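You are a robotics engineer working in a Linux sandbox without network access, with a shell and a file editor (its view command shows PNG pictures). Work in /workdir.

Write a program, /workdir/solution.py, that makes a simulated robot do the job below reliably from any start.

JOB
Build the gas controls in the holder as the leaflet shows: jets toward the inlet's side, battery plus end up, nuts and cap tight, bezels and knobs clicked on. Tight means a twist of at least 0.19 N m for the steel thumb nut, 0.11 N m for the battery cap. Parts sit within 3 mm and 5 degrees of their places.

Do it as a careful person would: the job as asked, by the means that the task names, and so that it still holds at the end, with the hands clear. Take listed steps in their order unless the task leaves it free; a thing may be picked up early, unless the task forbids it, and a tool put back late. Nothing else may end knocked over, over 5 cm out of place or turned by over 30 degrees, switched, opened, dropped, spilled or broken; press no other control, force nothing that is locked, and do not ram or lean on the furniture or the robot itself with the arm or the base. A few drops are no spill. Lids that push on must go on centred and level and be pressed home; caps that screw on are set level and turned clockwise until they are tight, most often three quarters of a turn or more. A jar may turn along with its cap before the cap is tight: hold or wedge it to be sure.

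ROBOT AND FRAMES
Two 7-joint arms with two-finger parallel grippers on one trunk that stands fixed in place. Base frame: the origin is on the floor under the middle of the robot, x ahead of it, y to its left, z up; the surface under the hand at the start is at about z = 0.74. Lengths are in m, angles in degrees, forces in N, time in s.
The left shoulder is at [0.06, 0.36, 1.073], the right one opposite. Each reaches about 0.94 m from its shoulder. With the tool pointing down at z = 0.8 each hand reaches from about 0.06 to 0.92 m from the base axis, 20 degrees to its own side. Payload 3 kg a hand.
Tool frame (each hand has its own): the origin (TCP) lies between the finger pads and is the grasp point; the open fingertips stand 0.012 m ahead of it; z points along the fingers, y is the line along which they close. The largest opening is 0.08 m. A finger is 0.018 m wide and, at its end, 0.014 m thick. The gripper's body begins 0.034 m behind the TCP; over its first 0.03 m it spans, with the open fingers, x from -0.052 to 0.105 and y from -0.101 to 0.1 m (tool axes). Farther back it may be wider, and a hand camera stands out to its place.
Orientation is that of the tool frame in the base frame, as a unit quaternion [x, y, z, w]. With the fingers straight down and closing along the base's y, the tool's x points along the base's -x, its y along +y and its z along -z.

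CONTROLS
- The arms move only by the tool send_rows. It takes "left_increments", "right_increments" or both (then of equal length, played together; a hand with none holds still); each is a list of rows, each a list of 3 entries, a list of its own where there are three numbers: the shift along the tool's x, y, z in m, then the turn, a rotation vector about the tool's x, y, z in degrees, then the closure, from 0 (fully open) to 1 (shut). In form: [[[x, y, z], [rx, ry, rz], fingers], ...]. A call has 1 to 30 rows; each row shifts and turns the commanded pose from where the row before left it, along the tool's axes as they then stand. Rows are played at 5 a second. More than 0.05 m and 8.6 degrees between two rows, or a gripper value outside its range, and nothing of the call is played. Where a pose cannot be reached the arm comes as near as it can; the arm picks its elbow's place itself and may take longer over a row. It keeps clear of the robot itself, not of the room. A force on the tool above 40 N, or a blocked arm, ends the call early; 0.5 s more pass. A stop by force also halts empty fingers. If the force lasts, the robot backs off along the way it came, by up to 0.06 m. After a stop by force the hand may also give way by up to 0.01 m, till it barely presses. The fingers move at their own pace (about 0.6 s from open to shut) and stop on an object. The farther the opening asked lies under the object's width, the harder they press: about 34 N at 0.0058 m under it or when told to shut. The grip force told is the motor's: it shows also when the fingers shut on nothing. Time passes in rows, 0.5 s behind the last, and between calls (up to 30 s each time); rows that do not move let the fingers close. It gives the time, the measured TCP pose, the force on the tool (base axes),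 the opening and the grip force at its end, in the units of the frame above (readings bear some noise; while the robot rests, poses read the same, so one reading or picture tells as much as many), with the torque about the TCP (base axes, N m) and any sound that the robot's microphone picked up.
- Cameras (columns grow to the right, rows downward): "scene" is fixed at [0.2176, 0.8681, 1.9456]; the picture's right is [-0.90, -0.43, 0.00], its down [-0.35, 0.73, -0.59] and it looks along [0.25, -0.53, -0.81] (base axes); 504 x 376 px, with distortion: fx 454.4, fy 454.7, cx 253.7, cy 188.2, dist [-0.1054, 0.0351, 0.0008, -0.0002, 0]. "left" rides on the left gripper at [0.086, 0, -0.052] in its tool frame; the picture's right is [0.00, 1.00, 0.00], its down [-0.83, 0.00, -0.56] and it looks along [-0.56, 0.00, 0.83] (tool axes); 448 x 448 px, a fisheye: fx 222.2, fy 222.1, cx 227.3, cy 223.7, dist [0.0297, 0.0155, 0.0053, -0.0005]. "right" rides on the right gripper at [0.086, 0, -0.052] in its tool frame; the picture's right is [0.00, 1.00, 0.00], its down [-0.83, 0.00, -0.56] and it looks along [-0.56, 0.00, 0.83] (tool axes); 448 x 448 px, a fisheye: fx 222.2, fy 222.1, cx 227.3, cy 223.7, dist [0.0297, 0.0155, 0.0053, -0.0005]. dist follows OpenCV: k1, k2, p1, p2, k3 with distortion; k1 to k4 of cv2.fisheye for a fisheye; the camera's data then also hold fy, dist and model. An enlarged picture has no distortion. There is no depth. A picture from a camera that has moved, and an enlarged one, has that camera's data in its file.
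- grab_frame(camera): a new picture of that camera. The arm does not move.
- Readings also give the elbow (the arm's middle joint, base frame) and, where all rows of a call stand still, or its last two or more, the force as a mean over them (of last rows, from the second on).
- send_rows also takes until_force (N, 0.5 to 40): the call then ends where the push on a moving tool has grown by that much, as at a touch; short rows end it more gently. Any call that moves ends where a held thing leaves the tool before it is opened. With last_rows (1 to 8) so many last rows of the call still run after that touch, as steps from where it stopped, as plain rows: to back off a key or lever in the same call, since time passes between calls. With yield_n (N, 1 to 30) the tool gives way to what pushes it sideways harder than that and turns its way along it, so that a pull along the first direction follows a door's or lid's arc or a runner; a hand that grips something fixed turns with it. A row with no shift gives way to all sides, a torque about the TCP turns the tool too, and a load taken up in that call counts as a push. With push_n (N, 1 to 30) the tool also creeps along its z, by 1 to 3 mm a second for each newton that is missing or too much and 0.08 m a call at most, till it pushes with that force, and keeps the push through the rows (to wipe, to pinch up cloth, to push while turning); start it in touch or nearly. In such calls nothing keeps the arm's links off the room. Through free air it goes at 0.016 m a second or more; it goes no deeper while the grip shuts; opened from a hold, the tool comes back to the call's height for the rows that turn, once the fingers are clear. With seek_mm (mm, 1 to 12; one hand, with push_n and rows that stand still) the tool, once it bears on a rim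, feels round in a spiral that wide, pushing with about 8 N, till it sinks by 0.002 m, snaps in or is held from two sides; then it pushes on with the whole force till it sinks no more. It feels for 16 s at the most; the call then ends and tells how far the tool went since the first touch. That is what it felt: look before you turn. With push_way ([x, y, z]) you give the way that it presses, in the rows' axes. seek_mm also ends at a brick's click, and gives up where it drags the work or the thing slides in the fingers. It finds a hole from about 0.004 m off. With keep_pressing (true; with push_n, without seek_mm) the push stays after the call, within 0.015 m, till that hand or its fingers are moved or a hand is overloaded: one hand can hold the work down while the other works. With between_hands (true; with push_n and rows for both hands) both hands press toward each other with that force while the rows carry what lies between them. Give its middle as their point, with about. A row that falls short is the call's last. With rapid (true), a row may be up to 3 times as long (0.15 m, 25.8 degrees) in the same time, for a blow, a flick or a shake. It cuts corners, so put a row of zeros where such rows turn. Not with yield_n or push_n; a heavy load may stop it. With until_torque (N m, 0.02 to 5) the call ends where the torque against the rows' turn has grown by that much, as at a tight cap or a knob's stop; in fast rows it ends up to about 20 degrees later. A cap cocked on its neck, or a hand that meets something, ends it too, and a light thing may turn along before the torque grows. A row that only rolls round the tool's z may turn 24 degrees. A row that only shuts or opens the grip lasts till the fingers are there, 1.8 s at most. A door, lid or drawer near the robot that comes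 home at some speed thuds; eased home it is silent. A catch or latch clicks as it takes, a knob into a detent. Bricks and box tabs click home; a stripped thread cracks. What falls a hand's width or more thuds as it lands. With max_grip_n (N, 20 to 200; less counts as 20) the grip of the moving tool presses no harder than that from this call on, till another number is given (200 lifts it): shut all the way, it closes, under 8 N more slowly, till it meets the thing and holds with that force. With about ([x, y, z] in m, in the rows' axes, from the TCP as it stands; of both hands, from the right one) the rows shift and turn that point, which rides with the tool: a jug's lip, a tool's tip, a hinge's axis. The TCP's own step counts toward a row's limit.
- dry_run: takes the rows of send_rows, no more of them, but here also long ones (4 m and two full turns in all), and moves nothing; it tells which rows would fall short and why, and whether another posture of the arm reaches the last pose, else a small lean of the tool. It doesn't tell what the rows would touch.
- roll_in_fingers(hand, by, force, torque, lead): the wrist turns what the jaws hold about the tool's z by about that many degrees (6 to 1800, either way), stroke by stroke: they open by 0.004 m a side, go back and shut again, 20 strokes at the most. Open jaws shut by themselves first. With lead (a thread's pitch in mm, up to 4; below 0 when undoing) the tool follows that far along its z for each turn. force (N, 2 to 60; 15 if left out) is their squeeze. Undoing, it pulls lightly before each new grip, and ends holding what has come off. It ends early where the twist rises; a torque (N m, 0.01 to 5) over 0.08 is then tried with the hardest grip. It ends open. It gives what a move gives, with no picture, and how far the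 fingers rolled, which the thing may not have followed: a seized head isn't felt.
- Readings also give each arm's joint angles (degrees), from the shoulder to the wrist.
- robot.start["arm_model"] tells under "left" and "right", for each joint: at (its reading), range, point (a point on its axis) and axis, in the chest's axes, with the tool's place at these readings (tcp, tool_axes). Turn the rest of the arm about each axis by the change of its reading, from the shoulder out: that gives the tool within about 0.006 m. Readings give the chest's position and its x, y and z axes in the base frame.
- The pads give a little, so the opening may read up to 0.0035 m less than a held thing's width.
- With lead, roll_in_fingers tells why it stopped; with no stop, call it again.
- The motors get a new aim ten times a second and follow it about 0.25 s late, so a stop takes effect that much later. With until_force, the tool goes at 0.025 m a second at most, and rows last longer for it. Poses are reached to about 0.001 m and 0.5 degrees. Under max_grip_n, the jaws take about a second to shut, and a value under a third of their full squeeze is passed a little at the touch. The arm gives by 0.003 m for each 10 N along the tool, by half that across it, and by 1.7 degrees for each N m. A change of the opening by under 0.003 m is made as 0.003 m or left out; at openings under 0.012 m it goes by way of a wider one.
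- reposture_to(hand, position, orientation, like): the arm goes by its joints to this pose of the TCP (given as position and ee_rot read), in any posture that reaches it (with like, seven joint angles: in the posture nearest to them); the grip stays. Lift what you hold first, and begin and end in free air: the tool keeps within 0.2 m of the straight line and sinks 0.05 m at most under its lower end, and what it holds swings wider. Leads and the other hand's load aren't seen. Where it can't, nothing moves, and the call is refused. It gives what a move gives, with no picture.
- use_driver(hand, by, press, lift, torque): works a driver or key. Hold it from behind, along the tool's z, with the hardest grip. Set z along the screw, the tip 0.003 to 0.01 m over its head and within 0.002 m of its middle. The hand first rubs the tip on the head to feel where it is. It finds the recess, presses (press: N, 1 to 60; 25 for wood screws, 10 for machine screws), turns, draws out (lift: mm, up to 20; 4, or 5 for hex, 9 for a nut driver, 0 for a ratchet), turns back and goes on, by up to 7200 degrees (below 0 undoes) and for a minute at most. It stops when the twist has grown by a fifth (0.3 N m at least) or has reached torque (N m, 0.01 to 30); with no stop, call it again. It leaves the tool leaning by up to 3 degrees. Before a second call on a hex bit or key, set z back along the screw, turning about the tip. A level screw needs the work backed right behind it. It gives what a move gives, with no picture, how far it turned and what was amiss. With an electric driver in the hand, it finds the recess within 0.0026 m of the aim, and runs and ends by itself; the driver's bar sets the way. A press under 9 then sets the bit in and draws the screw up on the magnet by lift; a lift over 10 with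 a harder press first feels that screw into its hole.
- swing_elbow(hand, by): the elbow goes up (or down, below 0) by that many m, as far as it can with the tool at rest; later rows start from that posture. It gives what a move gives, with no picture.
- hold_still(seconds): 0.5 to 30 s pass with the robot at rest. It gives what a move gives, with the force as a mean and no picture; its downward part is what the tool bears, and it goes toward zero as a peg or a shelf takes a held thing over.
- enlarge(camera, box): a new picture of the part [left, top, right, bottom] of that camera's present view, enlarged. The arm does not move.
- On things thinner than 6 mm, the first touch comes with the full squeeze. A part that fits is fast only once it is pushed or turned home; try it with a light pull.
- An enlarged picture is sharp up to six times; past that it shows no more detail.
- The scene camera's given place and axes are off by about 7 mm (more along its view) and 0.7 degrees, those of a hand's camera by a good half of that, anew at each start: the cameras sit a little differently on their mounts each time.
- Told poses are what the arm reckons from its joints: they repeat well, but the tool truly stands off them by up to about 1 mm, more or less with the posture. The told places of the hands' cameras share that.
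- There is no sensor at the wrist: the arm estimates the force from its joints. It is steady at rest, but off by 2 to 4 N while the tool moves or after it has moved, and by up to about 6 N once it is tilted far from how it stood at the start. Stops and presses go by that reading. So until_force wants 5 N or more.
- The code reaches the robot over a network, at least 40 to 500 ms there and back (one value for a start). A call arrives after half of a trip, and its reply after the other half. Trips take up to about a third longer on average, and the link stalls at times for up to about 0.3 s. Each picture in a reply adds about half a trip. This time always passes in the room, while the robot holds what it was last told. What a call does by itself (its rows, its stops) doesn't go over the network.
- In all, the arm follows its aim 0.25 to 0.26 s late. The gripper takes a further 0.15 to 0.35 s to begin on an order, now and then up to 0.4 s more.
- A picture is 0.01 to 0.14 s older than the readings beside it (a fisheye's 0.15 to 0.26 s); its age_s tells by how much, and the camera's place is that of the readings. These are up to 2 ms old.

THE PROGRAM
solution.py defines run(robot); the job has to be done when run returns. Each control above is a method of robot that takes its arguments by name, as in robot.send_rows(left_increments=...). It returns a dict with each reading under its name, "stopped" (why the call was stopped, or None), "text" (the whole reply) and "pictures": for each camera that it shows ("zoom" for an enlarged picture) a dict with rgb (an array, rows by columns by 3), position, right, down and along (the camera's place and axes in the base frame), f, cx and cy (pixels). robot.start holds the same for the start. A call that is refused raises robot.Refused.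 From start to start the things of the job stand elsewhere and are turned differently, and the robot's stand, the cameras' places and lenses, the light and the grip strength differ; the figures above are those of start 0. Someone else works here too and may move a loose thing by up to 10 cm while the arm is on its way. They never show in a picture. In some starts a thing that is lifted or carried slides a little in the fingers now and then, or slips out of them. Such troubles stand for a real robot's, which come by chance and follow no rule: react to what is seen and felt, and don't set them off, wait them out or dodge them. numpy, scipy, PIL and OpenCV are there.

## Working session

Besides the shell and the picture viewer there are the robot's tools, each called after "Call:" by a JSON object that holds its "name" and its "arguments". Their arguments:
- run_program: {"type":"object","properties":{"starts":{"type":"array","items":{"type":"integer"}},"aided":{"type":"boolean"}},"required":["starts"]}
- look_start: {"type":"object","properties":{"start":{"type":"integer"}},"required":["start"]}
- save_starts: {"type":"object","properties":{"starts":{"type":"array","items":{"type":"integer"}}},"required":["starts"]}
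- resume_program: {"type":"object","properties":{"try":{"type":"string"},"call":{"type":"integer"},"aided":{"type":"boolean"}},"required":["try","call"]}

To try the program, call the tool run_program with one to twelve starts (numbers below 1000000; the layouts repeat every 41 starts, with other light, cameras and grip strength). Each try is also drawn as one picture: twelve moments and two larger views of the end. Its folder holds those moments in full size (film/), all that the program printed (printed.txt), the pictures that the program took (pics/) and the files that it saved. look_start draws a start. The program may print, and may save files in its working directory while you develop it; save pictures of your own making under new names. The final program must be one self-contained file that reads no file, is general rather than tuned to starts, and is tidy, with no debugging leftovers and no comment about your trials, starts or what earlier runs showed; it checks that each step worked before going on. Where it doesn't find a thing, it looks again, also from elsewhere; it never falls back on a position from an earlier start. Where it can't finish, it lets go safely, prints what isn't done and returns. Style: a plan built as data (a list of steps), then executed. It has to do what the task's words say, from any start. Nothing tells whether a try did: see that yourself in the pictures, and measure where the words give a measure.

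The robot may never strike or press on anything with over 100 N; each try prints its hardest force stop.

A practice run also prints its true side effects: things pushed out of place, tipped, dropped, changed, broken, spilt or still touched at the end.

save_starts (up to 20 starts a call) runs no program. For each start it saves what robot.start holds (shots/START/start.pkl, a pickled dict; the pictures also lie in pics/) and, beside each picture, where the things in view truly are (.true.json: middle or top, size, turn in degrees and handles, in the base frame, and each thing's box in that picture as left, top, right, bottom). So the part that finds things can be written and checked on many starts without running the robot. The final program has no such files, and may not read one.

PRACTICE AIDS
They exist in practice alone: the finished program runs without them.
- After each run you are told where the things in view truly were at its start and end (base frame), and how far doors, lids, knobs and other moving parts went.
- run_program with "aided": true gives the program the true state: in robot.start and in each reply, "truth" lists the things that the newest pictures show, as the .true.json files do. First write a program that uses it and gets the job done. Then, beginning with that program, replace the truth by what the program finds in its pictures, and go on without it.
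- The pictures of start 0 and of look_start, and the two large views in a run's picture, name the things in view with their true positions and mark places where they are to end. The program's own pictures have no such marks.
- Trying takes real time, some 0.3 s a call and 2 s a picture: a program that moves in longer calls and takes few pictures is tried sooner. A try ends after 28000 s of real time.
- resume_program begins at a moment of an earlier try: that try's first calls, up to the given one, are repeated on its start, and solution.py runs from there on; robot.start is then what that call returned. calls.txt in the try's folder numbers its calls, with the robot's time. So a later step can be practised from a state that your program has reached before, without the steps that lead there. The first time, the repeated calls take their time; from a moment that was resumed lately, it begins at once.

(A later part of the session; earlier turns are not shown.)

```bash
cd /workdir && cat src/50_planning.py
```

```text
# ---------------------------------------------------------------- planning grasps and ways

BACK_OFF = 0.045
MOST_LEAN = 56
LEAST_ROOM = 1.2 * MM


def clearance(points, things, most=0.02):
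    """About how far the points keep from the table and the things."""
    least = min(most, points[:, 2].min() - TABLE)
    low, high = points.min(0), points.max(0)
    for thing in things:
        shape, middle = thing.shape, thing.middle
        if np.linalg.norm(middle - np.clip(middle, low, high)) < shape.radius + most:
            local = apply(inverse(thing.at), points)
            near = ((local > shape.low - most) & (local < shape.high + most)).all(1)
            if near.any():
                least = min(least, shape.depth(local[near]).min())
    return least


def hand_points(tool, opening):
    return np.vstack([apply(at, shape.skin) for shape, at in [*gripper(tool, opening), (WRIST, tool)]])


def over_table(tools, opening):
    """How high the hand's lowest corner is over the table, at one pose or many."""
    corners = np.vstack([PALM.corners, WRIST.corners, *((FINGER.corners + (0, opening / 2, 0)) * (1, s, 1) for s in (1, -1))])
    return (tools[..., 2, :3] @ corners.T).min(-1) + tools[..., 2, 3] - TABLE


@dataclass(eq=False)
class Hold:
    """A way to hold a thing: the tool's pose in the thing's frame, and how far it slants off the thing's axis."""
    thing: Thing
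    tool: np.ndarray
    width: float
    slant: float = 0.0
    cost: float = 0.0
    opening: float = OPEN

    def carried(self, tool):
        """The thing as it is when the tool is at this pose."""
        return Thing(self.thing.kind, tool @ inverse(self.tool))

    def fits(self, gap):
        """Whether shut jaws that stand this far apart have the thing between them."""
        return -4.5 * MM < gap - self.width < 1.5 * MM


def holds(thing, slants, endwise=False):
    """All ways to hold a thing from above with one of these slants, and if asked endwise too."""
    level = heading(thing.at[2, :2]) if thing.tilt > 5 else 0.0
    found = []
    for grip in [grip for grip in thing.kind.grips if endwise or not grip.endwise]:
        angles = np.array(list(product(grip.turns or level + np.arange(0, 360, 15), (90, -90) if grip.endwise else slants)))
        tools = np.tile(shift(grip.x * MM, 0, grip.z * MM), (len(angles), 1, 1))
        tools[:, :3, :3] = Rotation.from_euler("ZY", angles, degrees=True).as_matrix()
        tools = tools @ DOWN @ turn("z", 90 * grip.endwise)
        _, rolls, rises = (thing.at @ tools)[:, 2, :3].T
        leans, rooms = np.degrees(np.arccos(np.clip(-rises, -1, 1))), over_table(thing.at @ tools, grip.width * MM + 0.007)
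        for i in np.flatnonzero((leans < MOST_LEAN) & (np.abs(rolls) < 0.45)):
            slant, cost = angles[i, 1], grip.cost + leans[i] / 25 + abs(rolls[i]) * 6
            out = unit(thing.at[2, :3] - tools[i, :3, 1] * rolls[i]) if slant else UP
            found += [Hold(thing, pose(out * higher * MM) @ tools[i], grip.width * MM, slant, cost + extra)
                      for higher, extra in ((0, 0), (3, 0.3), (5.5, 0.8), (8, 2), (10, 4))
                      if rooms[i] + higher * MM * (thing.at[2, :3] @ out) > LEAST_ROOM]
    return found


def crowding(room):
    """The cost of working with little room."""
    return np.inf if room < LEAST_ROOM else max(0.0, 3.5 - room / MM) ** 2 / 2 + max(0.0, 8 - room / MM) / 8


def hand_cost(arm, tool, opening, things):
    """The cost of having the hand at a pose, by the room that it has there and by how freely the arm moves there."""
    cost = crowding(clearance(hand_points(tool, opening), things, 8 * MM))
    if cost == np.inf:
        return cost
    q, reached = arm.kinematics.solve([tool, tool @ shift(0, 0, -BACK_OFF), shift(0, 0, 0.045) @ tool, shift(0, 0, 0.11) @ tool])
    if not reached[:3].all() or clearance(arm.kinematics.wrist_points(q)[0], things) < 5 * MM:
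        return np.inf
    return cost + 3 * (not reached[3]) + max(0.0, np.degrees(abs(q[0, 4])) - 60) / 20


def pick_cost(arm, hold, things):
    """The cost of taking a thing this way; sets the opening to come with."""
    own = hand_points(hold.tool, hold.width)
    own = own[(np.linalg.norm(own - hold.thing.shape.middle, axis=1) < hold.thing.shape.radius)]
    if hold.thing.shape.depth(own).min(initial=0) < -0.3 * MM:
        return np.inf
    tool, costs = hold.thing.at @ hold.tool, {}
    for spare, extra in ((0.014, 0.0), (0.007, 1.0)):
        opening = min(hold.width + spare, OPEN)
        costs[opening] = extra + hand_cost(arm, tool, opening, things)
        if costs[opening] <= 1.0:
            break
    hold.opening = min(costs, key=costs.get)
    on_the_way = np.vstack([hand_points(tool @ shift(0, 0, -back), hold.opening) for back in (0.015, 0.03, BACK_OFF)])
    return costs[hold.opening] if clearance(on_the_way, [*things, hold.thing], 2 * MM) > MM else np.inf


@dataclass
class Transfer:
    """An arm takes a thing with a hold, and brings the tool to a pose."""
    arm: Arm
    hold: Hold
    tool: np.ndarray
    cost: float


def cheapest(transfers, things, place_cost):
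    """The best of the transfers once the room at both ends is counted in, or None."""
    best, picks = None, {}
    for transfer in sorted(transfers, key=lambda t: t.cost):
        if best and transfer.cost > best.cost - 0.5:
            break
        if transfer.hold not in picks:
            picks[transfer.hold] = pick_cost(transfer.arm, transfer.hold, things)
        transfer.cost += picks[transfer.hold]
        if transfer.cost < (best.cost if best else np.inf):
            transfer.cost += place_cost(transfer)
            if transfer.cost < (best.cost if best else np.inf):
                best = transfer
    return best


def reachable_holds(arm, thing, slants, endwise=False):
    in_range = np.linalg.norm((thing.middle - arm.kinematics.shoulder)[:2]) < 0.9 + thing.shape.radius
    found = holds(thing, slants, endwise) if in_range else []
    if not found:
        return []
    return [hold for hold, reached in zip(found, arm.reaches([thing.at @ hold.tool for hold in found])) if reached]


def facing_cost(arm, tool):
    """The cost of a tool turned far from the way that the arm points."""
    return abs(wrap(heading(tool[:3, 1]) - 90 - heading(tool[:3, 3] - arm.kinematics.shoulder))) / 180


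def plan_fitting(arm, thing, step, target, things):
    """A transfer that takes a thing straight to its place, or None."""
    transfers = []
    for hold in reachable_holds(arm, thing, step.slants):
        tools = [target @ hold.tool] if thing.kind.keyed else [
            target @ turn("z", spin - heading(hold.tool[:3, 1]) + 90) @ hold.tool for spin in step.spins]
        cost = hold.cost + facing_cost(arm, thing.at @ hold.tool)
        transfers += [Transfer(arm, hold, tool, cost + facing_cost(arm, tool)) for tool in tools]
    reached = arm.reaches([transfer.tool for transfer in transfers]) if transfers else []
    return cheapest([transfer for transfer, ok in zip(transfers, reached) if ok], things,
                    lambda t: hand_cost(arm, shift(0, 0, step.let_go * MM) @ t.tool, t.hold.width + 0.01, things))


def free_spots(arms, thing, holder, things):
    """Places on the table to put a thing down, each with its cost: roomy ones that both hands reach come first."""
    spots = []
    for x, y in product(np.arange(-0.4, 0.41, 0.03), np.arange(-0.21, 0.2, 0.03)):
        spot = apply(holder, (x, y, 0))
        farthest = max(np.linalg.norm((spot - arm.kinematics.shoulder)[:2]) for arm in arms)
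        if spot[0] > 0.33 and farthest < 0.76:
            room = min(other.shape.depth(apply(inverse(other.at), spot + np.outer((0.01, 0.03), UP))).min() for other in things)
            if room > min(thing.shape.radius, 0.04) + 0.012:
                spots.append((max(0.0, 0.11 - room) * 40 + max(0.0, farthest - 0.62) * 15, spot))
    chosen = []
    for cost, spot in sorted(spots, key=lambda s: s[0]):
        if all(np.linalg.norm(spot - other) > 0.05 for _, other in chosen):
            chosen.append((cost, spot))
    return chosen[:10]


def settings(arm, thing, tilt):
    """Transfers that leave a thing on the table with this tilt (None: as it is), so far on the base's axis."""
    slants = np.arange(-180, 180, 10.0 if thing.tilt < 10 or tilt is None else 5.0)
    if tilt is not None:
        slants = slants[np.abs(np.abs(slants) - tilt) < MOST_LEAN + thing.kind.askew]
    transfers = []
    for hold in reachable_holds(arm, thing, slants, tilt is None):
        if tilt is None:
            tools = [(0.0, thing.at @ hold.tool)]
        else:
            square = hold.slant - np.sign(hold.slant) * tilt
            tools = [(4 * share, turn("y", square - np.sign(square) * share * thing.kind.askew) @ DOWN)
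                     for share in (0, 0.33, 0.67, 1) if share == 0 or abs(square) > 25]
        cost, corners = hold.cost + facing_cost(arm, thing.at @ hold.tool), apply(inverse(hold.tool), thing.shape.corners)
        for extra, tool in tools:
            lean = angle_between(tool[:3, 2], -UP)
            tool[:3, 3] = *-tool[:2, :3] @ corners.mean(0), TABLE - (corners @ tool[2, :3]).min()
            room = over_table(tool, hold.width + 0.01)
            if lean < MOST_LEAN and room > LEAST_ROOM:
                transfers.append(Transfer(arm, hold, tool, cost + lean / 25 + extra))
                if room > 4 * MM:
                    break
    return transfers


def plan_setting_down(arms, thing, tilt, holder, things, useful, around=None):
    """A transfer that leaves a thing with this tilt (None: as it is) at a free spot where it is useful, or None.

    around lists the things that are in the way where it is taken, if these are not all.
    """
    spots, verdicts = free_spots(arms, thing, holder, things), {}

    def is_useful(body):
        way = body.at[:3, 2] if abs(body.tilt - 90) < 45 else body.at[:3, 0] * thing.kind.keyed
        key = (*body.middle[:2].round(2), round(heading(way) / 30))
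        if key not in verdicts:
            verdicts[key] = useful(body)
        return verdicts[key]

    def place(transfer):
        arm, hold = transfer.arm, transfer.hold
        options = [(cost, pose(spot * (1, 1, 0)) @ turn("z", spin) @ transfer.tool)
                   for cost, spot in spots for spin in range(0, 360, 30)]
        reached = arm.reaches([tool for _, tool in options])
        options = [(cost + facing_cost(arm, tool), tool) for (cost, tool), ok in zip(options, reached) if ok]
        for cost, tool in sorted(options, key=lambda option: option[0])[:40]:
            body = hold.carried(tool)
            if clearance(body.skin + 0.01 * UP, things) > 8 * MM:
                cost += hand_cost(arm, tool, hold.width + 0.01, things)
                if cost < np.inf and is_useful(settled(body)):
                    transfer.tool = tool
                    return cost
        return np.inf

    return cheapest([t for arm in arms if spots for t in settings(arm, thing, tilt)], around or things, place)


def can_set(arms, thing, tilt, things):
    """Whether a thing can be taken, with room to spare, in a way that allows to leave it with this tilt."""
    return any(pick_cost(arm, transfer.hold, things) < 3
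               for arm in arms for transfer in sorted(settings(arm, thing, tilt), key=lambda t: t.cost)[:400])


def settled(thing):
    """A thing that was let go a little askew, as it comes to rest on the table."""
    axis = thing.at[:3, 2]
    rest = UP * np.sign(axis[2]) if abs(axis[2]) > 0.7 else unit(axis * (1, 1, 0))
    pivot = thing.corners[thing.corners[:, 2].argmin()]
    at = about(pivot, swing(axis, rest)) @ thing.at
    return Thing(thing.kind, shift(0, 0, TABLE - apply(at, thing.shape.corners)[:, 2].min()) @ at)


def crowders(transfer, things):
    """The loose things that leave the hand too little room at either end of a transfer."""
    hold = transfer.hold
    points = np.vstack([hand_points(tool @ shift(0, 0, -back), hold.opening)
                        for tool in (hold.thing.at @ hold.tool, transfer.tool) for back in (0, 0.02, BACK_OFF)])
    points = points[points[:, 2] > TABLE + 5 * MM]
    return [thing for thing in things if thing.loose and clearance(points, [thing]) < 4 * MM]


def lies_under(thing, part):
    """Whether a thing is on or right beside the patch that a part is to cover."""
    local = apply(inverse(part.at), thing.skin)[:, :2]
    return ((local > part.shape.low[:2] - 0.012) & (local < part.shape.high[:2] + 0.012)).all(1).any()


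def room_along(arm, poses, things):
    """The least room that the hand and its load have at these poses."""
    opening, least = max(arm.gap, arm.opening), 0.02
    for tool in poses:
        points = hand_points(tool, opening)
        if arm.held:
            points = np.vstack([points, apply(arm.held.carried(tool).at, arm.held.thing.shape.skin)])
        least = min(least, clearance(points, things))
    return least


def headroom(arm, tool):
    """How high the hand and its load are over the table."""
    load = arm.held.carried(tool).corners[:, 2].min() - TABLE if arm.held else np.inf
    return min(over_table(tool, OPEN), load)


def eased(arm, tool, share):
    """A pose moved by a share of the way to where the arm is neither stretched nor folded."""
    out = (tool[:3, 3] - arm.kinematics.shoulder) * (1, 1, 0)
    by = unit(out) * np.clip(np.linalg.norm(out), 0.45, 0.62) - out
    by[0] = max(by[0], 0.45 - tool[0, 3])
    return pose(share * by) @ tool


def routes(arm, goal):
    """Ways to a goal, as lists of poses to pass: the straight one if it is short, then ever higher and wider ones."""
    start = arm.aim
    if distance(start, goal) < 0.16 and angle_apart(start, goal) < 17:
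        yield [goal]
    for height in (0.1, 0.14, 0.17, 0.22, 0.28):
        a, b = (shift(0, 0, max(0.0, height - headroom(arm, t))) @ t for t in (start, goal))
        yield [a, b, goal]
        for share in (0.3, 1.0):
            easy_a, easy_b = eased(arm, a, share), eased(arm, b, share)
            yield [easy_a, easy_b, goal]
            yield [a, pose(easy_b[:3, 3], a[:3, :3]), easy_b, goal]
            yield [a, easy_a, pose(easy_a[:3, 3], b[:3, :3]), b, goal]
            yield [a, easy_a, easy_b, b, goal]
        yield [a, upright(eased(arm, a, 1.0)), upright(eased(arm, b, 1.0)), b, goal]


def plan_route(arm, goal, things):
    """The first of the routes that is in reach and has room: little at its ends, if need be, and more between them."""
    ends = [(end, room_along(arm, [end], things) - 2 * MM) for end in (arm.aim, goal)]
    for route in routes(arm, goal):
        poses = arm.path(route, 0.02, 5)
        q, reached = arm.kinematics.solve(poses)
        if reached[2:].all() and clearance(np.vstack(arm.kinematics.wrist_points(q)), things) > 2 * MM:
            wanted = [min(0.012, *(room + max(0.0, distance(tool, end) - 0.05) / 5 for end, room in ends)) for tool in poses]
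            if all(room_along(arm, [tool], things) > least for tool, least in zip(poses, wanted)):
                return route
    raise Trouble(f"no clear way for the {arm.hand} hand")


def sight(point, offset, yaw, lean):
    """The tool's pose that puts its camera at an offset from a point."""
    attitude = turn("z", yaw) @ turn("y", lean) @ DOWN
    return pose(point + offset - apply(attitude, CAMERA[:3, 3])) @ attitude


def vantages(arm, point, height, things, first=(-0.05, 0.0)):
    """Poses from which the camera sees a point well: one near the offset first, then each well apart from the others."""
    options = []
    for x, y, yaw, lean in product(np.arange(-1.2, 0.4, 0.2), np.arange(-0.8, 0.9, 0.2), (-45, 0, 45), (-25, 0, 20)):
        offset = np.array([x, y, 1.0]) * height
        tool = sight(point, offset, yaw, lean)
        aside = angle_between((tool @ CAMERA)[:3, 2], -offset)
        if aside < 24:
            options.append((tool, offset[:2], aside / 600 + abs(yaw) / 2000 + abs(lean) / 2000))
    options = [option for option, reached in zip(options, arm.reaches([tool for tool, _, _ in options])) if reached]
    used = []

    def cost(option):
        _, offset, extra = option
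        if not used:
            return extra + np.linalg.norm(offset - first)
        return extra + 0.4 * np.linalg.norm(offset) - min(np.linalg.norm(offset - used, axis=1).min(), 0.6 * height)

    while True:
        best = next((option for option in sorted(options, key=cost) if room_along(arm, option[:1], things) > 0.015), None)
        if not best:
            raise Trouble(f"the {arm.hand} hand finds no place to look from")
        used.append(best[1])
        yield best[0]


def viewpoints(arm, tool, point, things):
    """Two poses from which to see a point that the tool is to work at: one well apart, one just short of the tool's."""
    near = tool @ shift(0, 0, -BACK_OFF)
    for offset in ((-0.08, 0, -0.11), (-0.04, 0.07, -0.1), (-0.04, -0.07, -0.1), (0, 0.08, -0.08), (0, -0.08, -0.08),
                   (-0.04, 0, -0.13), (0.03, 0.09, -0.12), (0.03, -0.09, -0.12), (0, 0, -0.13), (0, 0, -0.09)):
        far = tool @ shift(*offset)
        if arm.reaches([far])[0] and room_along(arm, [far], things) > 0.012:
            return far, near
    return next(vantages(arm, point, 0.2, things)), near
```

```bash
cd /workdir && cat src/70_skills.py; cat mkgo build; cat dev/go.py dev/rec.py dev/trace.py
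```

```text
# ---------------------------------------------------------------- handling loose things

class Handler(Bench):
    """Takes loose things, carries them and puts them down."""

    def __init__(self, robot):
        super().__init__(robot)
        self.tried = Counter()

    def views_from(self, arm, stops, point, half):
        views = []
        for stop in stops:
            self.travel(arm, stop)
            views.append(arm.look(point, half))
        return views

    def measure(self, arm, thing, tool, leaving=False):
        """Set a thing's pose right, on the way to the tool's pose or from it. Tells whether it was there."""
        point, others = thing.middle if thing.kind in SMALL_PARTS else tool[:3, 3], self.others(thing)
        stops = viewpoints(arm, tool, point, self.things)
        views = self.views_from(arm, stops[::-1] if leaving else stops, point, min(thing.shape.radius + 0.012, 0.13))
        match = judge(thing.kind, refit(thing.shape, thing.at, views, blockers=others, widest=5)[0], views, others, WIDTHS[-1:])
        trace("measure", thing, match, views)
        found = match.support > 0.3 and match.likeness > 0.45
        if found:
            thing.at = levelled(match.thing, views, others).at
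        return found

    def lose(self, thing):
        """Take a thing off the list, and look for it round the place where it was."""
        self.things.remove(thing)
        if thing.kind in SMALL_PARTS:
            self.scan(thing.middle * (1, 1, 0) + TABLE * UP, 0.17, 0.014)
        self.search([thing.kind], rounds=1)

    def take(self, arm, hold):
        thing, planned = hold.thing, hold.thing.at @ hold.tool
        arm.opening = hold.opening
        if not self.measure(arm, thing, planned):
            self.lose(thing)
            raise Trouble(f"the {thing.kind.name} is not where it was")
        tool = thing.at @ hold.tool
        if (distance(tool, planned) > 8 * MM or angle_apart(tool, planned) > 15 or not arm.reaches([tool])[0]
                or clearance(hand_points(tool, hold.opening), self.others(thing)) < 0.2 * MM):
            raise Trouble(f"the {thing.kind.name} has to be taken another way")
        try:
            arm.home_in(tool, tool[:3, 2])
        except Trouble:
            self.let_go(arm, hold.opening)
            raise
        hold.tool = hold.tool @ pose(apply(inverse(tool), arm.measured[:3, 3]) * (1, 0, 1))
        trace("grasp", arm, tool)
        arm.set_opening(0.0)
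        if not hold.fits(arm.gap):
            self.let_go(arm, hold.opening)
            raise Trouble(f"the {thing.kind.name} was not gripped")
        arm.held = hold
        arm.move(shift(0, 0, 0.006) @ tool, shift(0, 0, 0.04) @ tool, step=0.006)
        if thing.kind not in SMALL_PARTS:
            self.look_at_load(arm)

    def look_at_load(self, arm):
        """Find how the held thing sits in the fingers, in case it has slid or sags."""
        hold, small = arm.held, arm.held.thing.kind in SMALL_PARTS
        shape, expected = hold.thing.shape, hold.carried(arm.measured)
        if small:
            views = [arm.look(expected.middle, shape.radius + 0.008)]
        else:
            points = apply(expected.at, [(hold.tool[0, 3] + x, 0, 0.02) for x in (-0.13, -0.05, 0.045)])
            views = [arm.look(point, 0.05) for point in points if arm.faces(point)]
        tool = views[0].tool
        expected = hold.carried(tool)
        at, support = refit(shape, expected.at, views, (0, 1, 2, 4, 5) if small else EVERY_WAY, axes=tool[:3, :3], widest=8)
        trace("load", arm, views, at, support)
        if support < 0.35 or not hold.fits(arm.gap):
            raise Trouble(f"the {hold.thing.kind.name} is not in the fingers as it was")
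        seen = Thing(hold.thing.kind, at)
        moved, ray = seen.middle - expected.middle, unit(expected.middle - views[0].eye)
        if small and np.linalg.norm(moved) < 3 * MM and angle_between(at[:3, 2], expected.at[:3, 2]) < 2:
            # One picture tells little of a small part's distance and tilt, so it only counts across the line of sight.
            spun = turn("z", heading((inverse(expected.at) @ at)[:3, 0]) * seen.kind.keyed)
            at = pose(moved - ray * (moved @ ray)) @ expected.at @ spun
        hold.tool = inverse(at) @ tool

    def let_go(self, arm, opening):
        arm.held = None
        arm.set_opening(min(opening, OPEN))
        arm.move(arm.aim @ shift(0, 0, -BACK_OFF), step=0.012)

    def put_down(self, arm, at, rest):
        """Lower the held thing to a pose and let it go, so that it comes to rest at another."""
        hold = arm.held
        self.travel(arm, shift(0, 0, 0.025) @ at @ hold.tool)
        with suppress(Trouble):
            self.look_at_load(arm)
        arm.move(shift(0, 0, 0.01) @ at @ hold.tool)
        arm.press(0.01 + 0.006, 6)
        hold.thing.at = rest
        self.let_go(arm, hold.width + 0.01)
        if not self.measure(arm, hold.thing, at @ hold.tool, leaving=True):
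            self.lose(hold.thing)

    def relocate(self, thing, useful=lambda moved: True, depth=2):
        """Make one move toward having a thing upright at a free spot where it is useful. Tells whether one was found."""
        others = self.others(thing)

        def can_turn(moved):
            return can_set(self.arms, moved, 90 * (moved.tilt > 135), others)

        goals = [(0, useful) if thing.tilt < 135 else (90, can_turn)] + [(None, can_turn)] * (thing.tilt > 60)
        for tilt, wanted in sorted(goals, key=lambda goal: self.tried[thing, goal[0]]):
            transfer = plan_setting_down(self.arms, thing, tilt, self.holder.at, others, wanted)
            if transfer:
                trace("relocate", transfer)
                self.tried[thing, tilt] += 1
                body = transfer.hold.carried(transfer.tool)
                self.take(transfer.arm, transfer.hold)
                self.put_down(transfer.arm, body.at, settled(body).at)
                return True
        for tilt, wanted in goals * (depth > 0):
            transfer = plan_setting_down(self.arms, thing, tilt, self.holder.at, others, wanted, self.fixed())
            if transfer and any(self.relocate(other, depth=depth - 1) for other in crowders(transfer, others)):
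                return True
        return False

    def fixed(self):
        return [thing for thing in self.things if not thing.loose]

    def empty_hands(self):
        """After trouble: put back what a hand still holds, and look for what it has lost."""
        for arm in [arm for arm in self.arms if arm.held]:
            hold = arm.held
            arm.set_opening(0.0)
            if hold.fits(arm.gap):
                self.put_down(arm, hold.thing.at, hold.thing.at)
            else:
                hold.thing.at, arm.held = hold.carried(arm.measured).at, None
                self.lose(hold.thing)

    def withdraw(self):
        """Put down whatever is still held, and take both hands clear of the table."""
        with suppress(Trouble):
            self.empty_hands()
        for arm in self.arms:
            with suppress(Trouble):
                if arm.held:
                    arm.press(headroom(arm, arm.aim) + 0.005, 6, 4 * MM)
                    self.let_go(arm, arm.held.width + 0.01)
                arm.opening = OPEN
                self.travel(arm, arm.rest)


def trace(*_):
    pass
#!/bin/bash
# mkgo [RESUME tuple] [UPTO] [MORE]
cd /workdir; echo -e "\nRESUME = ${1:-None}; UPTO = ${2:-99}; MORE = ${3:-0}" > dev/_cfg.py; ./build dev/rec.py dev/trace.py dev/_cfg.py dev/go.py
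#!/bin/bash
cd /workdir; cat src/*.py "$@" > solution.py; python3 -m py_compile solution.py && wc -l solution.py


def run(robot):
    if RESUME: robot, b = restore(robot, *RESUME, Builder)
    else: robot = Rec(robot); b = Builder(robot)
    DEV['rec'] = robot; DEV['more'] = MORE; DEV['troubles'] = []
    if RESUME and os.path.exists('/workdir/dev/fix.py'): exec(open('/workdir/dev/fix.py').read(), globals(), locals())
    out = sys.stdout; sys.stdout = open('full.txt', 'w', buffering=1)
    def guarded(f):
        def g(*a):
            try: return f(*a)
            except Trouble as t:
                DEV['troubles'].append(f'{robot.n} {a[0].name if a else ""}: {str(t)[:90]}'); print(robot.n, 'TROUBLE', [f.name for f in traceback.extract_tb(t.__traceback__)][1:])
                if len(DEV['troubles']) - DEV['base'] >= 4: raise SystemError('too many troubles')
                raise
        return g
    b.advance = guarded(b.advance); b.empty_hands = guarded(b.empty_hands); DEV['base'] = 0
    try:
        if not RESUME:
            b.survey(); print('missing', [k.name for k in b.missing(list(LARGE_THINGS) + list(SMALL_PARTS))])
            for t in b.things: print(t.kind.name, t.middle.round(4), 'tilt %.0f yaw %.0f' % (t.tilt, heading(t.at[:3, 0])))
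        trace('mark', b)
        for step in PLAN[:UPTO]:
            if step.name not in b.built:
                DEV['base'] = len(DEV['troubles'])
                if not b.carry_out(step): print('FAILED', step.name, file=out); break
                trace('mark', b)
        b.withdraw()
    except Exception: traceback.print_exc(file=sys.stdout); traceback.print_exc(limit=-1, file=out)
    sys.stdout = out
    print('built', len(b.built), 'real %.0f' % (time.time() - robot.t0), '; '.join(DEV['troubles'])); robot.save()


import pickle, os, glob, time, traceback, sys
np.set_printoptions(suppress=True, linewidth=200, precision=4)
class Rec:
    """dev: records all replies; can first replay the replies of an earlier try"""
    def __init__(s, robot, replay=None, upto=0):
        s._r = robot; s.log = []; s.Refused = robot.Refused if robot else RuntimeError; s.old = []; s.upto = 0; s.t0 = time.time()
        s.start = robot.start if robot else None; s.states = {}
        if replay:
            s.old = pickle.load(open(replay, 'rb')); s.upto = upto or len(s.old) - 1; s.start = s.unpack(s.old[0][2])
        s.log.append(('start', {}, s.pack(s.start)))
    @staticmethod
    def pack(r):
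        r = dict(r); r['pictures'] = {k: {**p, 'rgb': cv2.imencode('.png', p['rgb'])[1]} for k, p in r.get('pictures', {}).items()}; return r
    @staticmethod
    def unpack(r):
        r = dict(r); r['pictures'] = {k: {**p, 'rgb': cv2.imdecode(p['rgb'], 1)} for k, p in r.get('pictures', {}).items()}; return r
    @property
    def n(s): return len(s.log) - 1
    def __getattr__(s, name):
        def call(**k):
            i = len(s.log)
            if i <= s.upto:
                assert s.old[i][0] == name, f'replay differs at {i}: {s.old[i][0]} vs {name}'
                s.log.append(s.old[i]); return s.unpack(s.old[i][2])
            if s._r is None: raise SystemExit('end of replay')
            r = getattr(s._r, name)(**k); s.log.append((name, k, s.pack(r)))
            return r
        return call
    def mark(s, bench):
        s.states[s.n] = dict(things=[(t.kind.name, t.at.copy(), t.loose) for t in bench.things],
            built={k: bench.things.index(t) for k, t in getattr(bench, 'built', {}).items() if t in bench.things},
            arms=[dict(mount=a.mount, grey=a.grey, aim=a.aim, opening=a.opening, bias=a.bias.copy(), reply={k: v for k, v in a.reply.items() if k != 'pictures'}) for a in bench.arms])
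    def save(s, **more):
        if s._r is not None:
            pickle.dump(s.log, open('log.pkl', 'wb')); pickle.dump(s.states, open('states.pkl', 'wb'))
            for k, v in more.items(): pickle.dump(v, open(k + '.pkl', 'wb'))
KINDS = {k.name: k for k in (HOLDER, PEG_BOARD, PLAIN_BOARD, LEAFLET, MANIFOLD, STRIP, *SMALL_PARTS)}
def restore(robot, run, n, cls=None, offline=False):
    """dev: a bench as it was after call n of a run"""
    d = f'/workdir/runs/{run}/'
    rec = Rec(robot, d + 'log.pkl', n); rec.log = rec.old[:n + 1]
    if offline: rec.upto = len(rec.old) - 1
    states = pickle.load(open(d + 'states.pkl', 'rb')); st = states[n]; rec.states = {k: v for k, v in states.items() if k <= n}
    bench = (cls or Bench)(rec)
    bench.things = [Thing(KINDS[k], at, loose) for k, at, loose in st['things']]; bench.holder = bench.things[0]
    bench.built = {k: bench.things[i] for k, i in st['built'].items()}
    for a, v in zip(bench.arms, st['arms']): a.__dict__.update(v)
    return rec, bench


def dpose(a, b):
    d = inverse(a) @ b
    return '%s mm %s deg' % ((d[:3, 3] * 1000).round(2), np.degrees(rotation_vector(d)).round(2))
def overlay(view, items, scale=1):
    im = cv2.resize(view.rgb[:, :, ::-1].copy(), None, fx=scale, fy=scale, interpolation=cv2.INTER_CUBIC)
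    for k, (shape, at, *bl) in enumerate(items):
        p, t = view.outline(shape, at, 1, *bl)
        for u in ((view.project(p) + 0.5) * scale - 0.5 if len(p) else []):
            cv2.circle(im, (int(round(u[0] * 16)), int(round(u[1] * 16))), 14, [(0, 255, 0), (255, 0, 255), (255, 255, 0), (0, 0, 255)][k % 4], -1, cv2.LINE_AA, 4)
    return im
DEV = {}
def keep(tag, views, items):
    if DEV['rec']._r is not None:
        for i, v in enumerate(views): cv2.imwrite('o_%04d_%s%d.jpg' % (DEV['rec'].n, tag, i), overlay(v, items))
def trace(tag, *a):
    n = DEV['rec'].n
    if tag == 'measure':
        thing, match, views = a
        print(n, 'measure', thing.kind.name, match.thing.middle, 'tilt %.1f sup %.2f like %.2f' % (match.thing.tilt, match.support, match.likeness), dpose(thing.at, match.thing.at))
        keep('m', views, [(thing.shape, match.thing.at)])
    elif tag == 'grasp':
        print(n, tag, a[0].hand, 'err', dpose(a[1], a[0].measured))
    elif tag == 'load':
        arm, views, at, support = a; view = views[0]
        c = arm.held.thing.shape.middle
        pr = view.tool @ inverse(arm.held.tool)
        print(n, 'load gap %.1f sup %.2f' % (arm.gap * 1000, support), 'd', ((apply(at, c) - apply(pr, c)) @ view.tool[:3, :3] * 1000).round(2), np.degrees(rotation_vector(at @ inverse(pr)) @ view.tool[:3, :3]).round(2))
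        keep('l', views, [(arm.held.thing.shape, at)])
    elif tag == 'gripped':
        arm = a[1]; th = arm.held.thing
        if DEV.get('more'): arm.look(th.middle if th.kind in SMALL_PARTS else apply(arm.measured, (0.03, 0, 0)), min(th.shape.radius + 0.008, 0.07))
    elif tag == 'say':
        say(*a)
    elif tag == 'mark':
        if not any(x.held for x in a[0].arms): DEV['rec'].mark(a[0]); print('MARK', n, 't %.0f' % (time.time() - DEV['rec'].t0))
    elif tag in ('fit', 'relocate'):
        t = a[-1]; g = t.hold.thing.at @ t.hold.tool
        print(f'== {n} {tag} {a[0].name if tag == "fit" else t.hold.thing.kind.name} {t.arm.hand} cost {t.cost:.1f} from {t.hold.thing.middle.round(3)} tilt {t.hold.thing.tilt:.0f} hold {(t.hold.tool[:3,3]*1000).round(1)} slant {t.hold.slant} yaw {twist_and_swing(g)[0]:.0f} lean {angle_between(g[:3,2],-UP):.0f} -> {t.tool[:3,3].round(3)} yaw {twist_and_swing(t.tool)[0]:.0f} lean {angle_between(t.tool[:3,2],-UP):.0f}')
    elif tag == 'aim':
        step, base, at, support, views, b = a
        print(n, 'aim', dpose(base.at, at), 'sup %.2f' % support); keep('a', views, [(base.shape, at, b.others(base))])
    elif tag == 'placed':
        print(n, 'placed', a[0].name, dpose(a[1], a[2].at))
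    else:
        print(n, tag, *a)
def say(arm, tag, ref=None, w=24):
    r = arm.reply
    print(DEV['rec'].n, tag, 'at', ((arm.measured[:3, 3] - ref[:3, 3]) * 1000).round(2) if ref is not None else '', 'F', arm.read('wrist_force'), 'T', arm.read('ft_torque'), 'gap', arm.gap,
          [l.replace('the force on the tool changed by as much as was asked; the commanded pose now lies on the row','force').replace('stopped in row','stop')[:w] for l in r['text'].split('\n') if not l.startswith(('left_', 'right_', 't:', 'chest', 'left joints', 'right joints'))])
```

```bash
cd /workdir && cat runs/020_start1/full.txt | cut -c1-260; cat dev/lg.py
```

```text
missing []
holder [0.6889 0.0858 0.7604] tilt 0 yaw -90
strip [0.8899 0.0674 0.7615] tilt 0 yaw -96
manifold [0.8035 0.0614 0.7732] tilt 0 yaw -91
board with pegs [0.751  0.4336 0.7532] tilt 0 yaw -89
plain board [ 0.8097 -0.2798  0.7462] tilt 0 yaw -96
leaflet [1.1094 0.1364 0.8717] tilt 0 yaw -91
nut [0.7485 0.5239 0.7618] tilt 0 yaw 56
nut [0.662  0.4907 0.7616] tilt 0 yaw 115
spacer [0.6252 0.4032 0.759 ] tilt 0 yaw 1
valve [0.8858 0.4304 0.779 ] tilt 0 yaw 42
valve [0.8635 0.3363 0.7785] tilt 0 yaw -54
valve [0.5996 0.2544 0.7535] tilt 91 yaw 170
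knob [0.6744 0.132  0.7661] tilt 0 yaw -83
bezel [0.5965 0.0762 0.7481] tilt 0 yaw 61
spacer [0.5854 0.292  0.7583] tilt 0 yaw 4
knob [ 0.6039 -0.2468  0.7531] tilt 0 yaw 154
bezel [ 0.594  -0.1718  0.7471] tilt 0 yaw 123
cap [ 0.739  -0.0343  0.7585] tilt 29 yaw -1
knob [ 0.8288 -0.183   0.7669] tilt 0 yaw -62
bezel [ 0.9118 -0.2782  0.7619] tilt 0 yaw -1
battery [ 0.5104 -0.3244  0.7652] tilt 0 yaw 0
MARK 121 t 308
== 121 relocate cap right cost 4.7 from [ 0.739 -0.034  0.758] tilt 29 hold [-1.5 -0.  14.6] slant -30.0 yaw 0 lean 1 -> [ 0.476 -0.054  0.758] yaw -0 lean 14
125 measure cap [ 0.7388 -0.0335  0.7582] tilt 29.0 sup 0.70 like 1.00 [-0.01  0.95 -0.36] mm [ 0.69 -0.15 -2.01] deg
129 grasp right err [ 0.04  0.38 -0.98] mm [-0.16  0.16  0.34] deg
133 load gap 29.3 sup 0.64 d [ 2.11  0.25 -2.3 ] [0.07 6.51 3.07]
141 measure cap [ 0.4779 -0.0546  0.7527] tilt 0.4 sup 0.76 like 0.99 [ 5.02 -0.44 -0.22] mm [-0.32  0.24 -0.53] deg
MARK 141 t 400
== 141 relocate knob left cost 1.3 from [0.674 0.132 0.766] tilt 0 hold [ 0.  0. 18.] slant 0.0 yaw -23 lean 0 -> [0.479 0.125 0.758] yaw -30 lean 0
146 measure knob [0.6744 0.1316 0.7651] tilt 0.6 sup 0.73 like 0.96 [ 0.5   0.13 -1.06] mm [ 0.54 -0.29 -1.59] deg
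150 grasp left err [ 0.17 -0.47 -0.13] mm [0.25 0.06 0.09] deg
154 load gap 37.2 sup 0.65 d [ 0.03 -0.35 -0.37] [-0.   -0.41 -1.38]
162 measure knob [0.4789 0.125  0.753 ] tilt 0.6 sup 0.70 like 0.95 [ 0.14  0.12 -0.34] mm [ 0.59 -0.16 -1.67] deg
MARK 162 t 490
== 162 fit manifold left cost 2.1 from [0.804 0.061 0.773] tilt 0 hold [ 0.   0.  16.5] slant 0 yaw -91 lean 0 -> [0.689 0.086 0.783] yaw -90 lean 0
170 aim [-1.2   0.36  0.88] mm [ 0.    0.   -0.01] deg sup 0.57
174 measure manifold [0.8028 0.0627 0.7741] tilt 0.2 sup 0.64 like 1.00 [-1.17 -0.82  0.91] mm [-0.16 -0.1   0.28] deg
178 grasp left err [ 0.1  -0.07 -0.21] mm [ 0.4  -0.24 -0.02] deg
182 load gap 19.8 sup 0.71 d [ 0.13 -0.46 -0.18] [-0.35  0.05 -0.21]
185 load gap 19.8 sup 0.81 d [-0.01 -0.02  0.04] [-0.01 -0.01  0.04]
189 entry at [ 0.15  0.05 17.66] F [-0.5  1.6 -3.1] T [-0.02 -0.2   0.19] gap 0.0198 []
190 press at [-0.35 -0.15 -0.34] F [-1.1  3.2 -3.3] T [-0.35 -0.28  0.19] gap 0.0198 ['stop 16 (left hand): for']
196 measure manifold [0.7014 0.0866 0.801 ] tilt 0.2 sup 0.73 like 1.00 [ 0.43 -0.05 -0.41] mm [-0.21 -0.11  0.11] deg
196 placed manifold [ 0.39  0.03 -0.32] mm [-0.   -0.    0.12] deg
MARK 196 t 558
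== 196 fit valve 1 left cost 0.3 from [0.864 0.336 0.779] tilt 0 hold [ 0.8  0.  42. ] slant 0 yaw 36 lean 0 -> [0.689 0.191 0.829] yaw -0 lean 0
200 aim [ 0.53  0.5  -0.41] mm [0. 0. 0.] deg sup 0.79
204 measure valve [0.8627 0.3359 0.7788] tilt 0.2 sup 0.56 like 0.95 [-0.18 -0.85  0.27] mm [ 0.11 -0.15 -0.04] deg
208 grasp left err [ 0.24  0.42 -0.19] mm [ 0.07 -0.22 -0.33] deg
212 load gap 6.1 sup 0.67 d [ 0.53 -0.26 -0.05] [ 0.   -0.03 -0.42]
216 entry at [ 0.14  0.2  16.19] F [ 0.1  0.6 -2.1] T [-0.03 -0.11  0.1 ] gap 0.0061 []
217 press at [0.14 0.2  0.69] F [ 0.2  1.3 -1.1] T [ 0.15 -0.21  0.1 ] gap 0.0061 ['stop 15 (left hand): for']
223 measure valve [0.7019 0.1911 0.8116] tilt 0.1 sup 0.67 like 0.97 [-0.04  0.05  0.62] mm [-0.03 -0.1  -0.34] deg
223 placed valve 1 [-0.09  0.06  0.63] mm [-0.   -0.   -0.35] deg
MARK 223 t 602
== 223 relocate valve left cost 3.5 from [0.886 0.43  0.779] tilt 0 hold [ 0.8  0.  42. ] slant -20.0 yaw -48 lean 20 -> [ 0.576 -0.033  0.796] yaw -60 lean 20
227 measure valve [0.8847 0.4302 0.7788] tilt 0.2 sup 0.60 like 0.99 [-0.96  0.49 -0.1 ] mm [-0.2  -0.12  0.02] deg
231 grasp left err [-0.31 -0.11 -0.4 ] mm [-0.13  0.3   0.35] deg
235 load gap 6.1 sup 0.55 d [ 0.47 -0.29  1.8 ] [-0.   -0.5   0.25]
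243 measure valve [ 0.5696 -0.0234  0.7786] tilt 0.2 sup 0.60 like 1.00 [ 0.29 -0.71  0.37] mm [-0.13 -0.08  0.38] deg
MARK 243 t 640
== 243 fit valve 2 right cost 0.7 from [ 0.57  -0.023  0.779] tilt 0 hold [ 0.8  0.  42. ] slant 0 yaw 120 lean 0 -> [0.69  0.11  0.829] yaw -0 lean 0
249 aim [ 0.74 -0.34  0.11] mm [0. 0. 0.] deg sup 0.71
253 measure valve [ 0.5696 -0.0247  0.7784] tilt 0.3 sup 0.59 like 0.90 [-0.68 -1.12 -0.21] mm [-0.08 -0.28 -0.57] deg
257 grasp right err [-0.09  0.25 -0.04] mm [-0.06 -0.1  -0.06] deg
261 load gap 6.1 sup 0.67 d [-0.39  0.42 -0.09] [ 0.01 -0.47 -0.85]
265 entry at [ 0.11 -0.33 15.27] F [ 1.2 -0.4  0. ] T [0.03 0.1  0.06] gap 0.0061 []
266 press at [-0.19  0.07  0.57] F [-0.1 -0.4  0.4] T [0.13 0.06 0.03] gap 0.0061 ['stop 14 (right hand): fo']
272 measure valve [0.7018 0.11   0.8108] tilt 0.3 sup 0.56 like 0.98 [ 0.34  0.36 -0.26] mm [-0.02 -0.26 -0.61] deg
272 placed valve 2 [ 0.19  0.39 -0.3 ] mm [-0.   -0.   -0.54] deg
MARK 272 t 684
== 272 relocate valve right cost 10.6 from [0.6   0.254 0.753] tilt 91 hold [ 5.5 -0.  52. ] slant -45.0 yaw 157 lean 46 -> [ 0.562 -0.034  0.806] yaw 120 lean 45
277 measure valve [0.6    0.2531 0.7518] tilt 89.9 sup 0.51 like 1.00 [-1.96 -1.02 -0.86] mm [-0.03  0.57 -0.08] deg
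281 grasp right err [ 0.05 -0.23  0.23] mm [0.16 0.02 0.25] deg
285 load gap 7.2 sup 0.56 d [0.2  0.14 0.13] [ 0.    1.17 -0.11]
295 measure valve [ 0.57   -0.0231  0.7777] tilt 0.2 sup 0.58 like 0.98 [ 0.74  0.48 -0.53] mm [-0.01 -0.19  0.26] deg
MARK 295 t 720
== 295 fit valve 3 right cost 0.2 from [ 0.57  -0.023  0.778] tilt 0 hold [ 0.8  0.  42. ] slant 0 yaw 30 lean 0 -> [0.689 0.03  0.829] yaw -0 lean 0
299 aim [ 0.12  0.07 -0.34] mm [0. 0. 0.] deg sup 0.74
303 measure valve [ 0.5702 -0.0234  0.7785] tilt 0.3 sup 0.62 like 0.95 [0.53 0.05 0.76] mm [-0.03 -0.27  0.38] deg
307 grasp right err [ 0.18 -0.9  -0.71] mm [-0.08 -0.14 -0.14] deg
311 load gap 6.1 sup 0.66 d [ 0.47  0.4  -0.14] [ 0.01  0.05 -0.79]
315 entry at [-0.13 -0.17 14.9 ] F [ 0.3 -0.2 -0.2] T [0.09 0.09 0.01] gap 0.0061 []
316 press at [0.07 0.43 0.7 ] F [-0.3  0.1  1.1] T [ 0.02  0.07 -0.05] gap 0.0061 ['stop 14 (right hand): fo']
322 measure valve [0.7016 0.0296 0.811 ] tilt 0.3 sup 0.57 like 0.95 [0.53 0.15 0.2 ] mm [ 0.03 -0.25 -0.74] deg
322 placed valve 3 [0.41 0.17 0.15] mm [ 0.   -0.   -0.68] deg
MARK 322 t 753
== 322 fit spacer 1 left cost 0.6 from [0.585 0.292 0.758] tilt 0 hold [ 0.  0. 25.] slant 0.0 yaw -11 lean 0 -> [0.69  0.245 0.812] yaw 90 lean 0
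327 aim [-1.04  0.08  0.77] mm [0. 0. 0.] deg sup 0.75
333 measure spacer [0.5851 0.2919 0.7583] tilt 0.1 sup 0.87 like 0.86 [-0.35 -0.08 -0.  ] mm [0.06 0.06 5.56] deg
337 grasp left err [ 0.01  0.33 -0.29] mm [ 0.46 -0.02 -0.45] deg
341 load gap 14.4 sup 0.69 d [ 0.11 -0.27 -0.01] [ 0.    1.24 -0.55]
345 entry at [ 1.18 -0.06 49.26] F [ 0.5  0.3 -0.5] T [ 0.19 -0.18  0.08] gap 0.0144 []
347 press at [ 0.38  0.04 -0.14] F [ 0.5  0.  -0.1] T [-0.04 -0.13  0.05] gap 0.0144 ['stop 7 (left hand): forc']
353 measure spacer [0.6905 0.2459 0.805 ] tilt 0.2 sup 0.87 like 0.92 [-0.63 -0.73 -0.29] mm [ 0.02  0.22 -0.04] deg
353 placed spacer 1 [-0.49 -0.75 -0.33] mm [ 0.    0.   -0.02] deg
MARK 353 t 797
== 353 fit spacer 2 left cost 0.7 from [0.625 0.403 0.759] tilt 0 hold [ 0.  0. 25.] slant 0.0 yaw 1 lean 0 -> [ 0.69  -0.074  0.812] yaw -90 lean 0
357 aim [-0.28 -0.05 -0.13] mm [0. 0. 0.] deg sup 0.68
361 measure spacer [0.6249 0.402  0.7581] tilt 0.3 sup 0.87 like 0.90 [-0.28 -1.16 -0.9 ] mm [ 0.25  0.12 -0.03] deg
365 grasp left err [0.07 0.45 0.18] mm [ 0.34 -0.11  0.2 ] deg
370 load gap 14.4 sup 0.63 d [-3.76 -0.07  2.47] [ 0.02  5.54 -2.76]
374 entry at [ 0.42 -0.47 48.75] F [-0.1  0.8 -1.1] T [ 0.12 -0.12  0.04] gap 0.0144 []
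375 press at [-0.38 -2.47 26.75] F [-2.2 -0.6  1.3] T [-0.05 -0.44  0.15] gap 0.0144 ['stop 17 (left hand): for']
376 seek True at [-0.68 -3.27 -1.95] F [-0.5 -0.1  2.7] T [ 0.06 -0.14  0.  ] gap 0.0144 ['the left tool went since', 'stop 5 (left hand): it s']
382 measure spacer [ 0.6889 -0.0734  0.8049] tilt 0.1 sup 0.82 like 0.98 [-0.12 -0.62 -0.21] mm [-0.05  0.12 -0.4 ] deg
382 placed spacer 2 [-0.08 -0.6  -0.21] mm [-0.    0.   -0.41] deg
MARK 382 t 842
== 382 fit strip right cost 7.8 from [0.89  0.067 0.761] tilt 0 hold [114.   0.  37.] slant 40 yaw 174 lean 40 -> [ 0.69  -0.027  0.842] yaw 180 lean 40
391 aim [ 0.58 -0.73  0.09] mm [-0.   -0.   -0.09] deg sup 0.60
396 measure strip [0.8897 0.0674 0.7625] tilt 0.5 sup 0.81 like 0.95 [-0.09 -0.01  1.  ] mm [0.48 0.15 0.25] deg
402 TROUBLE ['advance', 'fit_in', 'take', 'home_in']
strip: the right hand met something
MARK 402 t 876
== 402 fit strip right cost 7.8 from [0.89  0.067 0.762] tilt 0 hold [114.   0.  37.] slant 40 yaw 174 lean 40 -> [ 0.689 -0.028  0.842] yaw 180 lean 40
411 aim [ 0.06 -0.52 -0.07] mm [-0.    0.    0.09] deg sup 0.62
416 measure strip [0.8897 0.0674 0.7624] tilt 0.5 sup 0.79 like 0.95 [-0.09  0.08 -0.03] mm [0.43 0.19 0.05] deg
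421 TROUBLE ['advance', 'fit_in', 'take', 'home_in']
strip: the right hand met something
MARK 421 t 905
== 421 fit strip right cost 7.8 from [0.89  0.067 0.762] tilt 0 hold [114.   0.  37.] slant 40 yaw 174 lean 40 -> [ 0.688 -0.028  0.842] yaw 180 lean 40
430 aim [-0.04 -0.05  0.27] mm [ 0.   -0.   -0.01] deg sup 0.62
435 measure strip [0.8897 0.0674 0.7626] tilt 0.5 sup 0.81 like 0.95 [0.   0.09 0.39] mm [0.48 0.14 0.03] deg
440 TROUBLE ['advance', 'fit_in', 'take', 'home_in']
strip: the right hand met something
MARK 440 t 932
== 440 fit strip right cost 7.8 from [0.89  0.067 0.762] tilt 0 hold [114.   0.  37.] slant 40 yaw 174 lean 40 -> [ 0.688 -0.028  0.842] yaw 180 lean 40
449 aim [ 0.05 -0.04  0.36] mm [0.   0.   0.04] deg sup 0.62
454 measure strip [0.8897 0.0673 0.7626] tilt 0.4 sup 0.80 like 0.94 [0.06 0.07 0.1 ] mm [0.42 0.08 0.02] deg
460 TROUBLE ['advance', 'fit_in', 'take', 'home_in']
Traceback (most recent call last):
  File "solution.py", line 2043, in g
    try: return f(*a)
                ~^^^^
  File "solution.py", line 1776, in advance
    self.fit_in(step, best)
    ~~~~~~~~~~~^^^^^^^^^^^^
  File "solution.py", line 1818, in fit_in
    self.take(arm, hold)
    ~~~~~~~~~^^^^^^^^^^^
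  File "solution.py", line 1588, in take
    arm.home_in(tool, tool[:3, 2])
    ~~~~~~~~~~~^^^^^^^^^^^^^^^^^^^
  File "solution.py", line 1001, in home_in
    raise Trouble(f"the {self.hand} hand met something")
<run_path>.Trouble: the right hand met something

During handling of the above exception, another exception occurred:

Traceback (most recent call last):
  File "solution.py", line 2058, in run
    if not b.carry_out(step): print('FAILED', step.name, file=out); break
           ~~~~~~~~~~~^^^^^^
  File "solution.py", line 1748, in carry_out
    self.advance(step)
    ~~~~~~~~~~~~^^^^^^
  File "solution.py", line 2046, in g
    if len(DEV['troubles']) - DEV['base'] >= 4: raise SystemError('too many troubles')
                                                ^^^^^^^^^^^^^^^^^^^^^^^^^^^^^^^^^^^^^^
SystemError: too many troubles
import pickle,sys,numpy as np
np.set_printoptions(suppress=True,linewidth=200,precision=4)
log=pickle.load(open(f'/workdir/runs/{sys.argv[1]}/log.pkl','rb')); a,b=int(sys.argv[2]),int(sys.argv[3])
for i,(n,k,r) in enumerate(log):
    if a<=i<=b and n not in('enlarge','start'):
        h=k.get('hand') or ('left' if 'left_increments' in k else 'right')
        o={x:v for x,v in k.items() if 'increments' not in x and x!='hand'}
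        print(i,'%.1f'%r['t'],n,h[0],len(k.get(h+'_increments',[])),o,np.array(r[h+'_position']),'F',np.array(r[h+'_wrist_force']).round(1),'g',r[h+'_finger_gap'],*([np.array(r[h+'_joint angles']).round().astype(int)] if 'q' in sys.argv[4:] else []),r['stopped'] or '', r['text'] if 't' in sys.argv[4:] else '')
```

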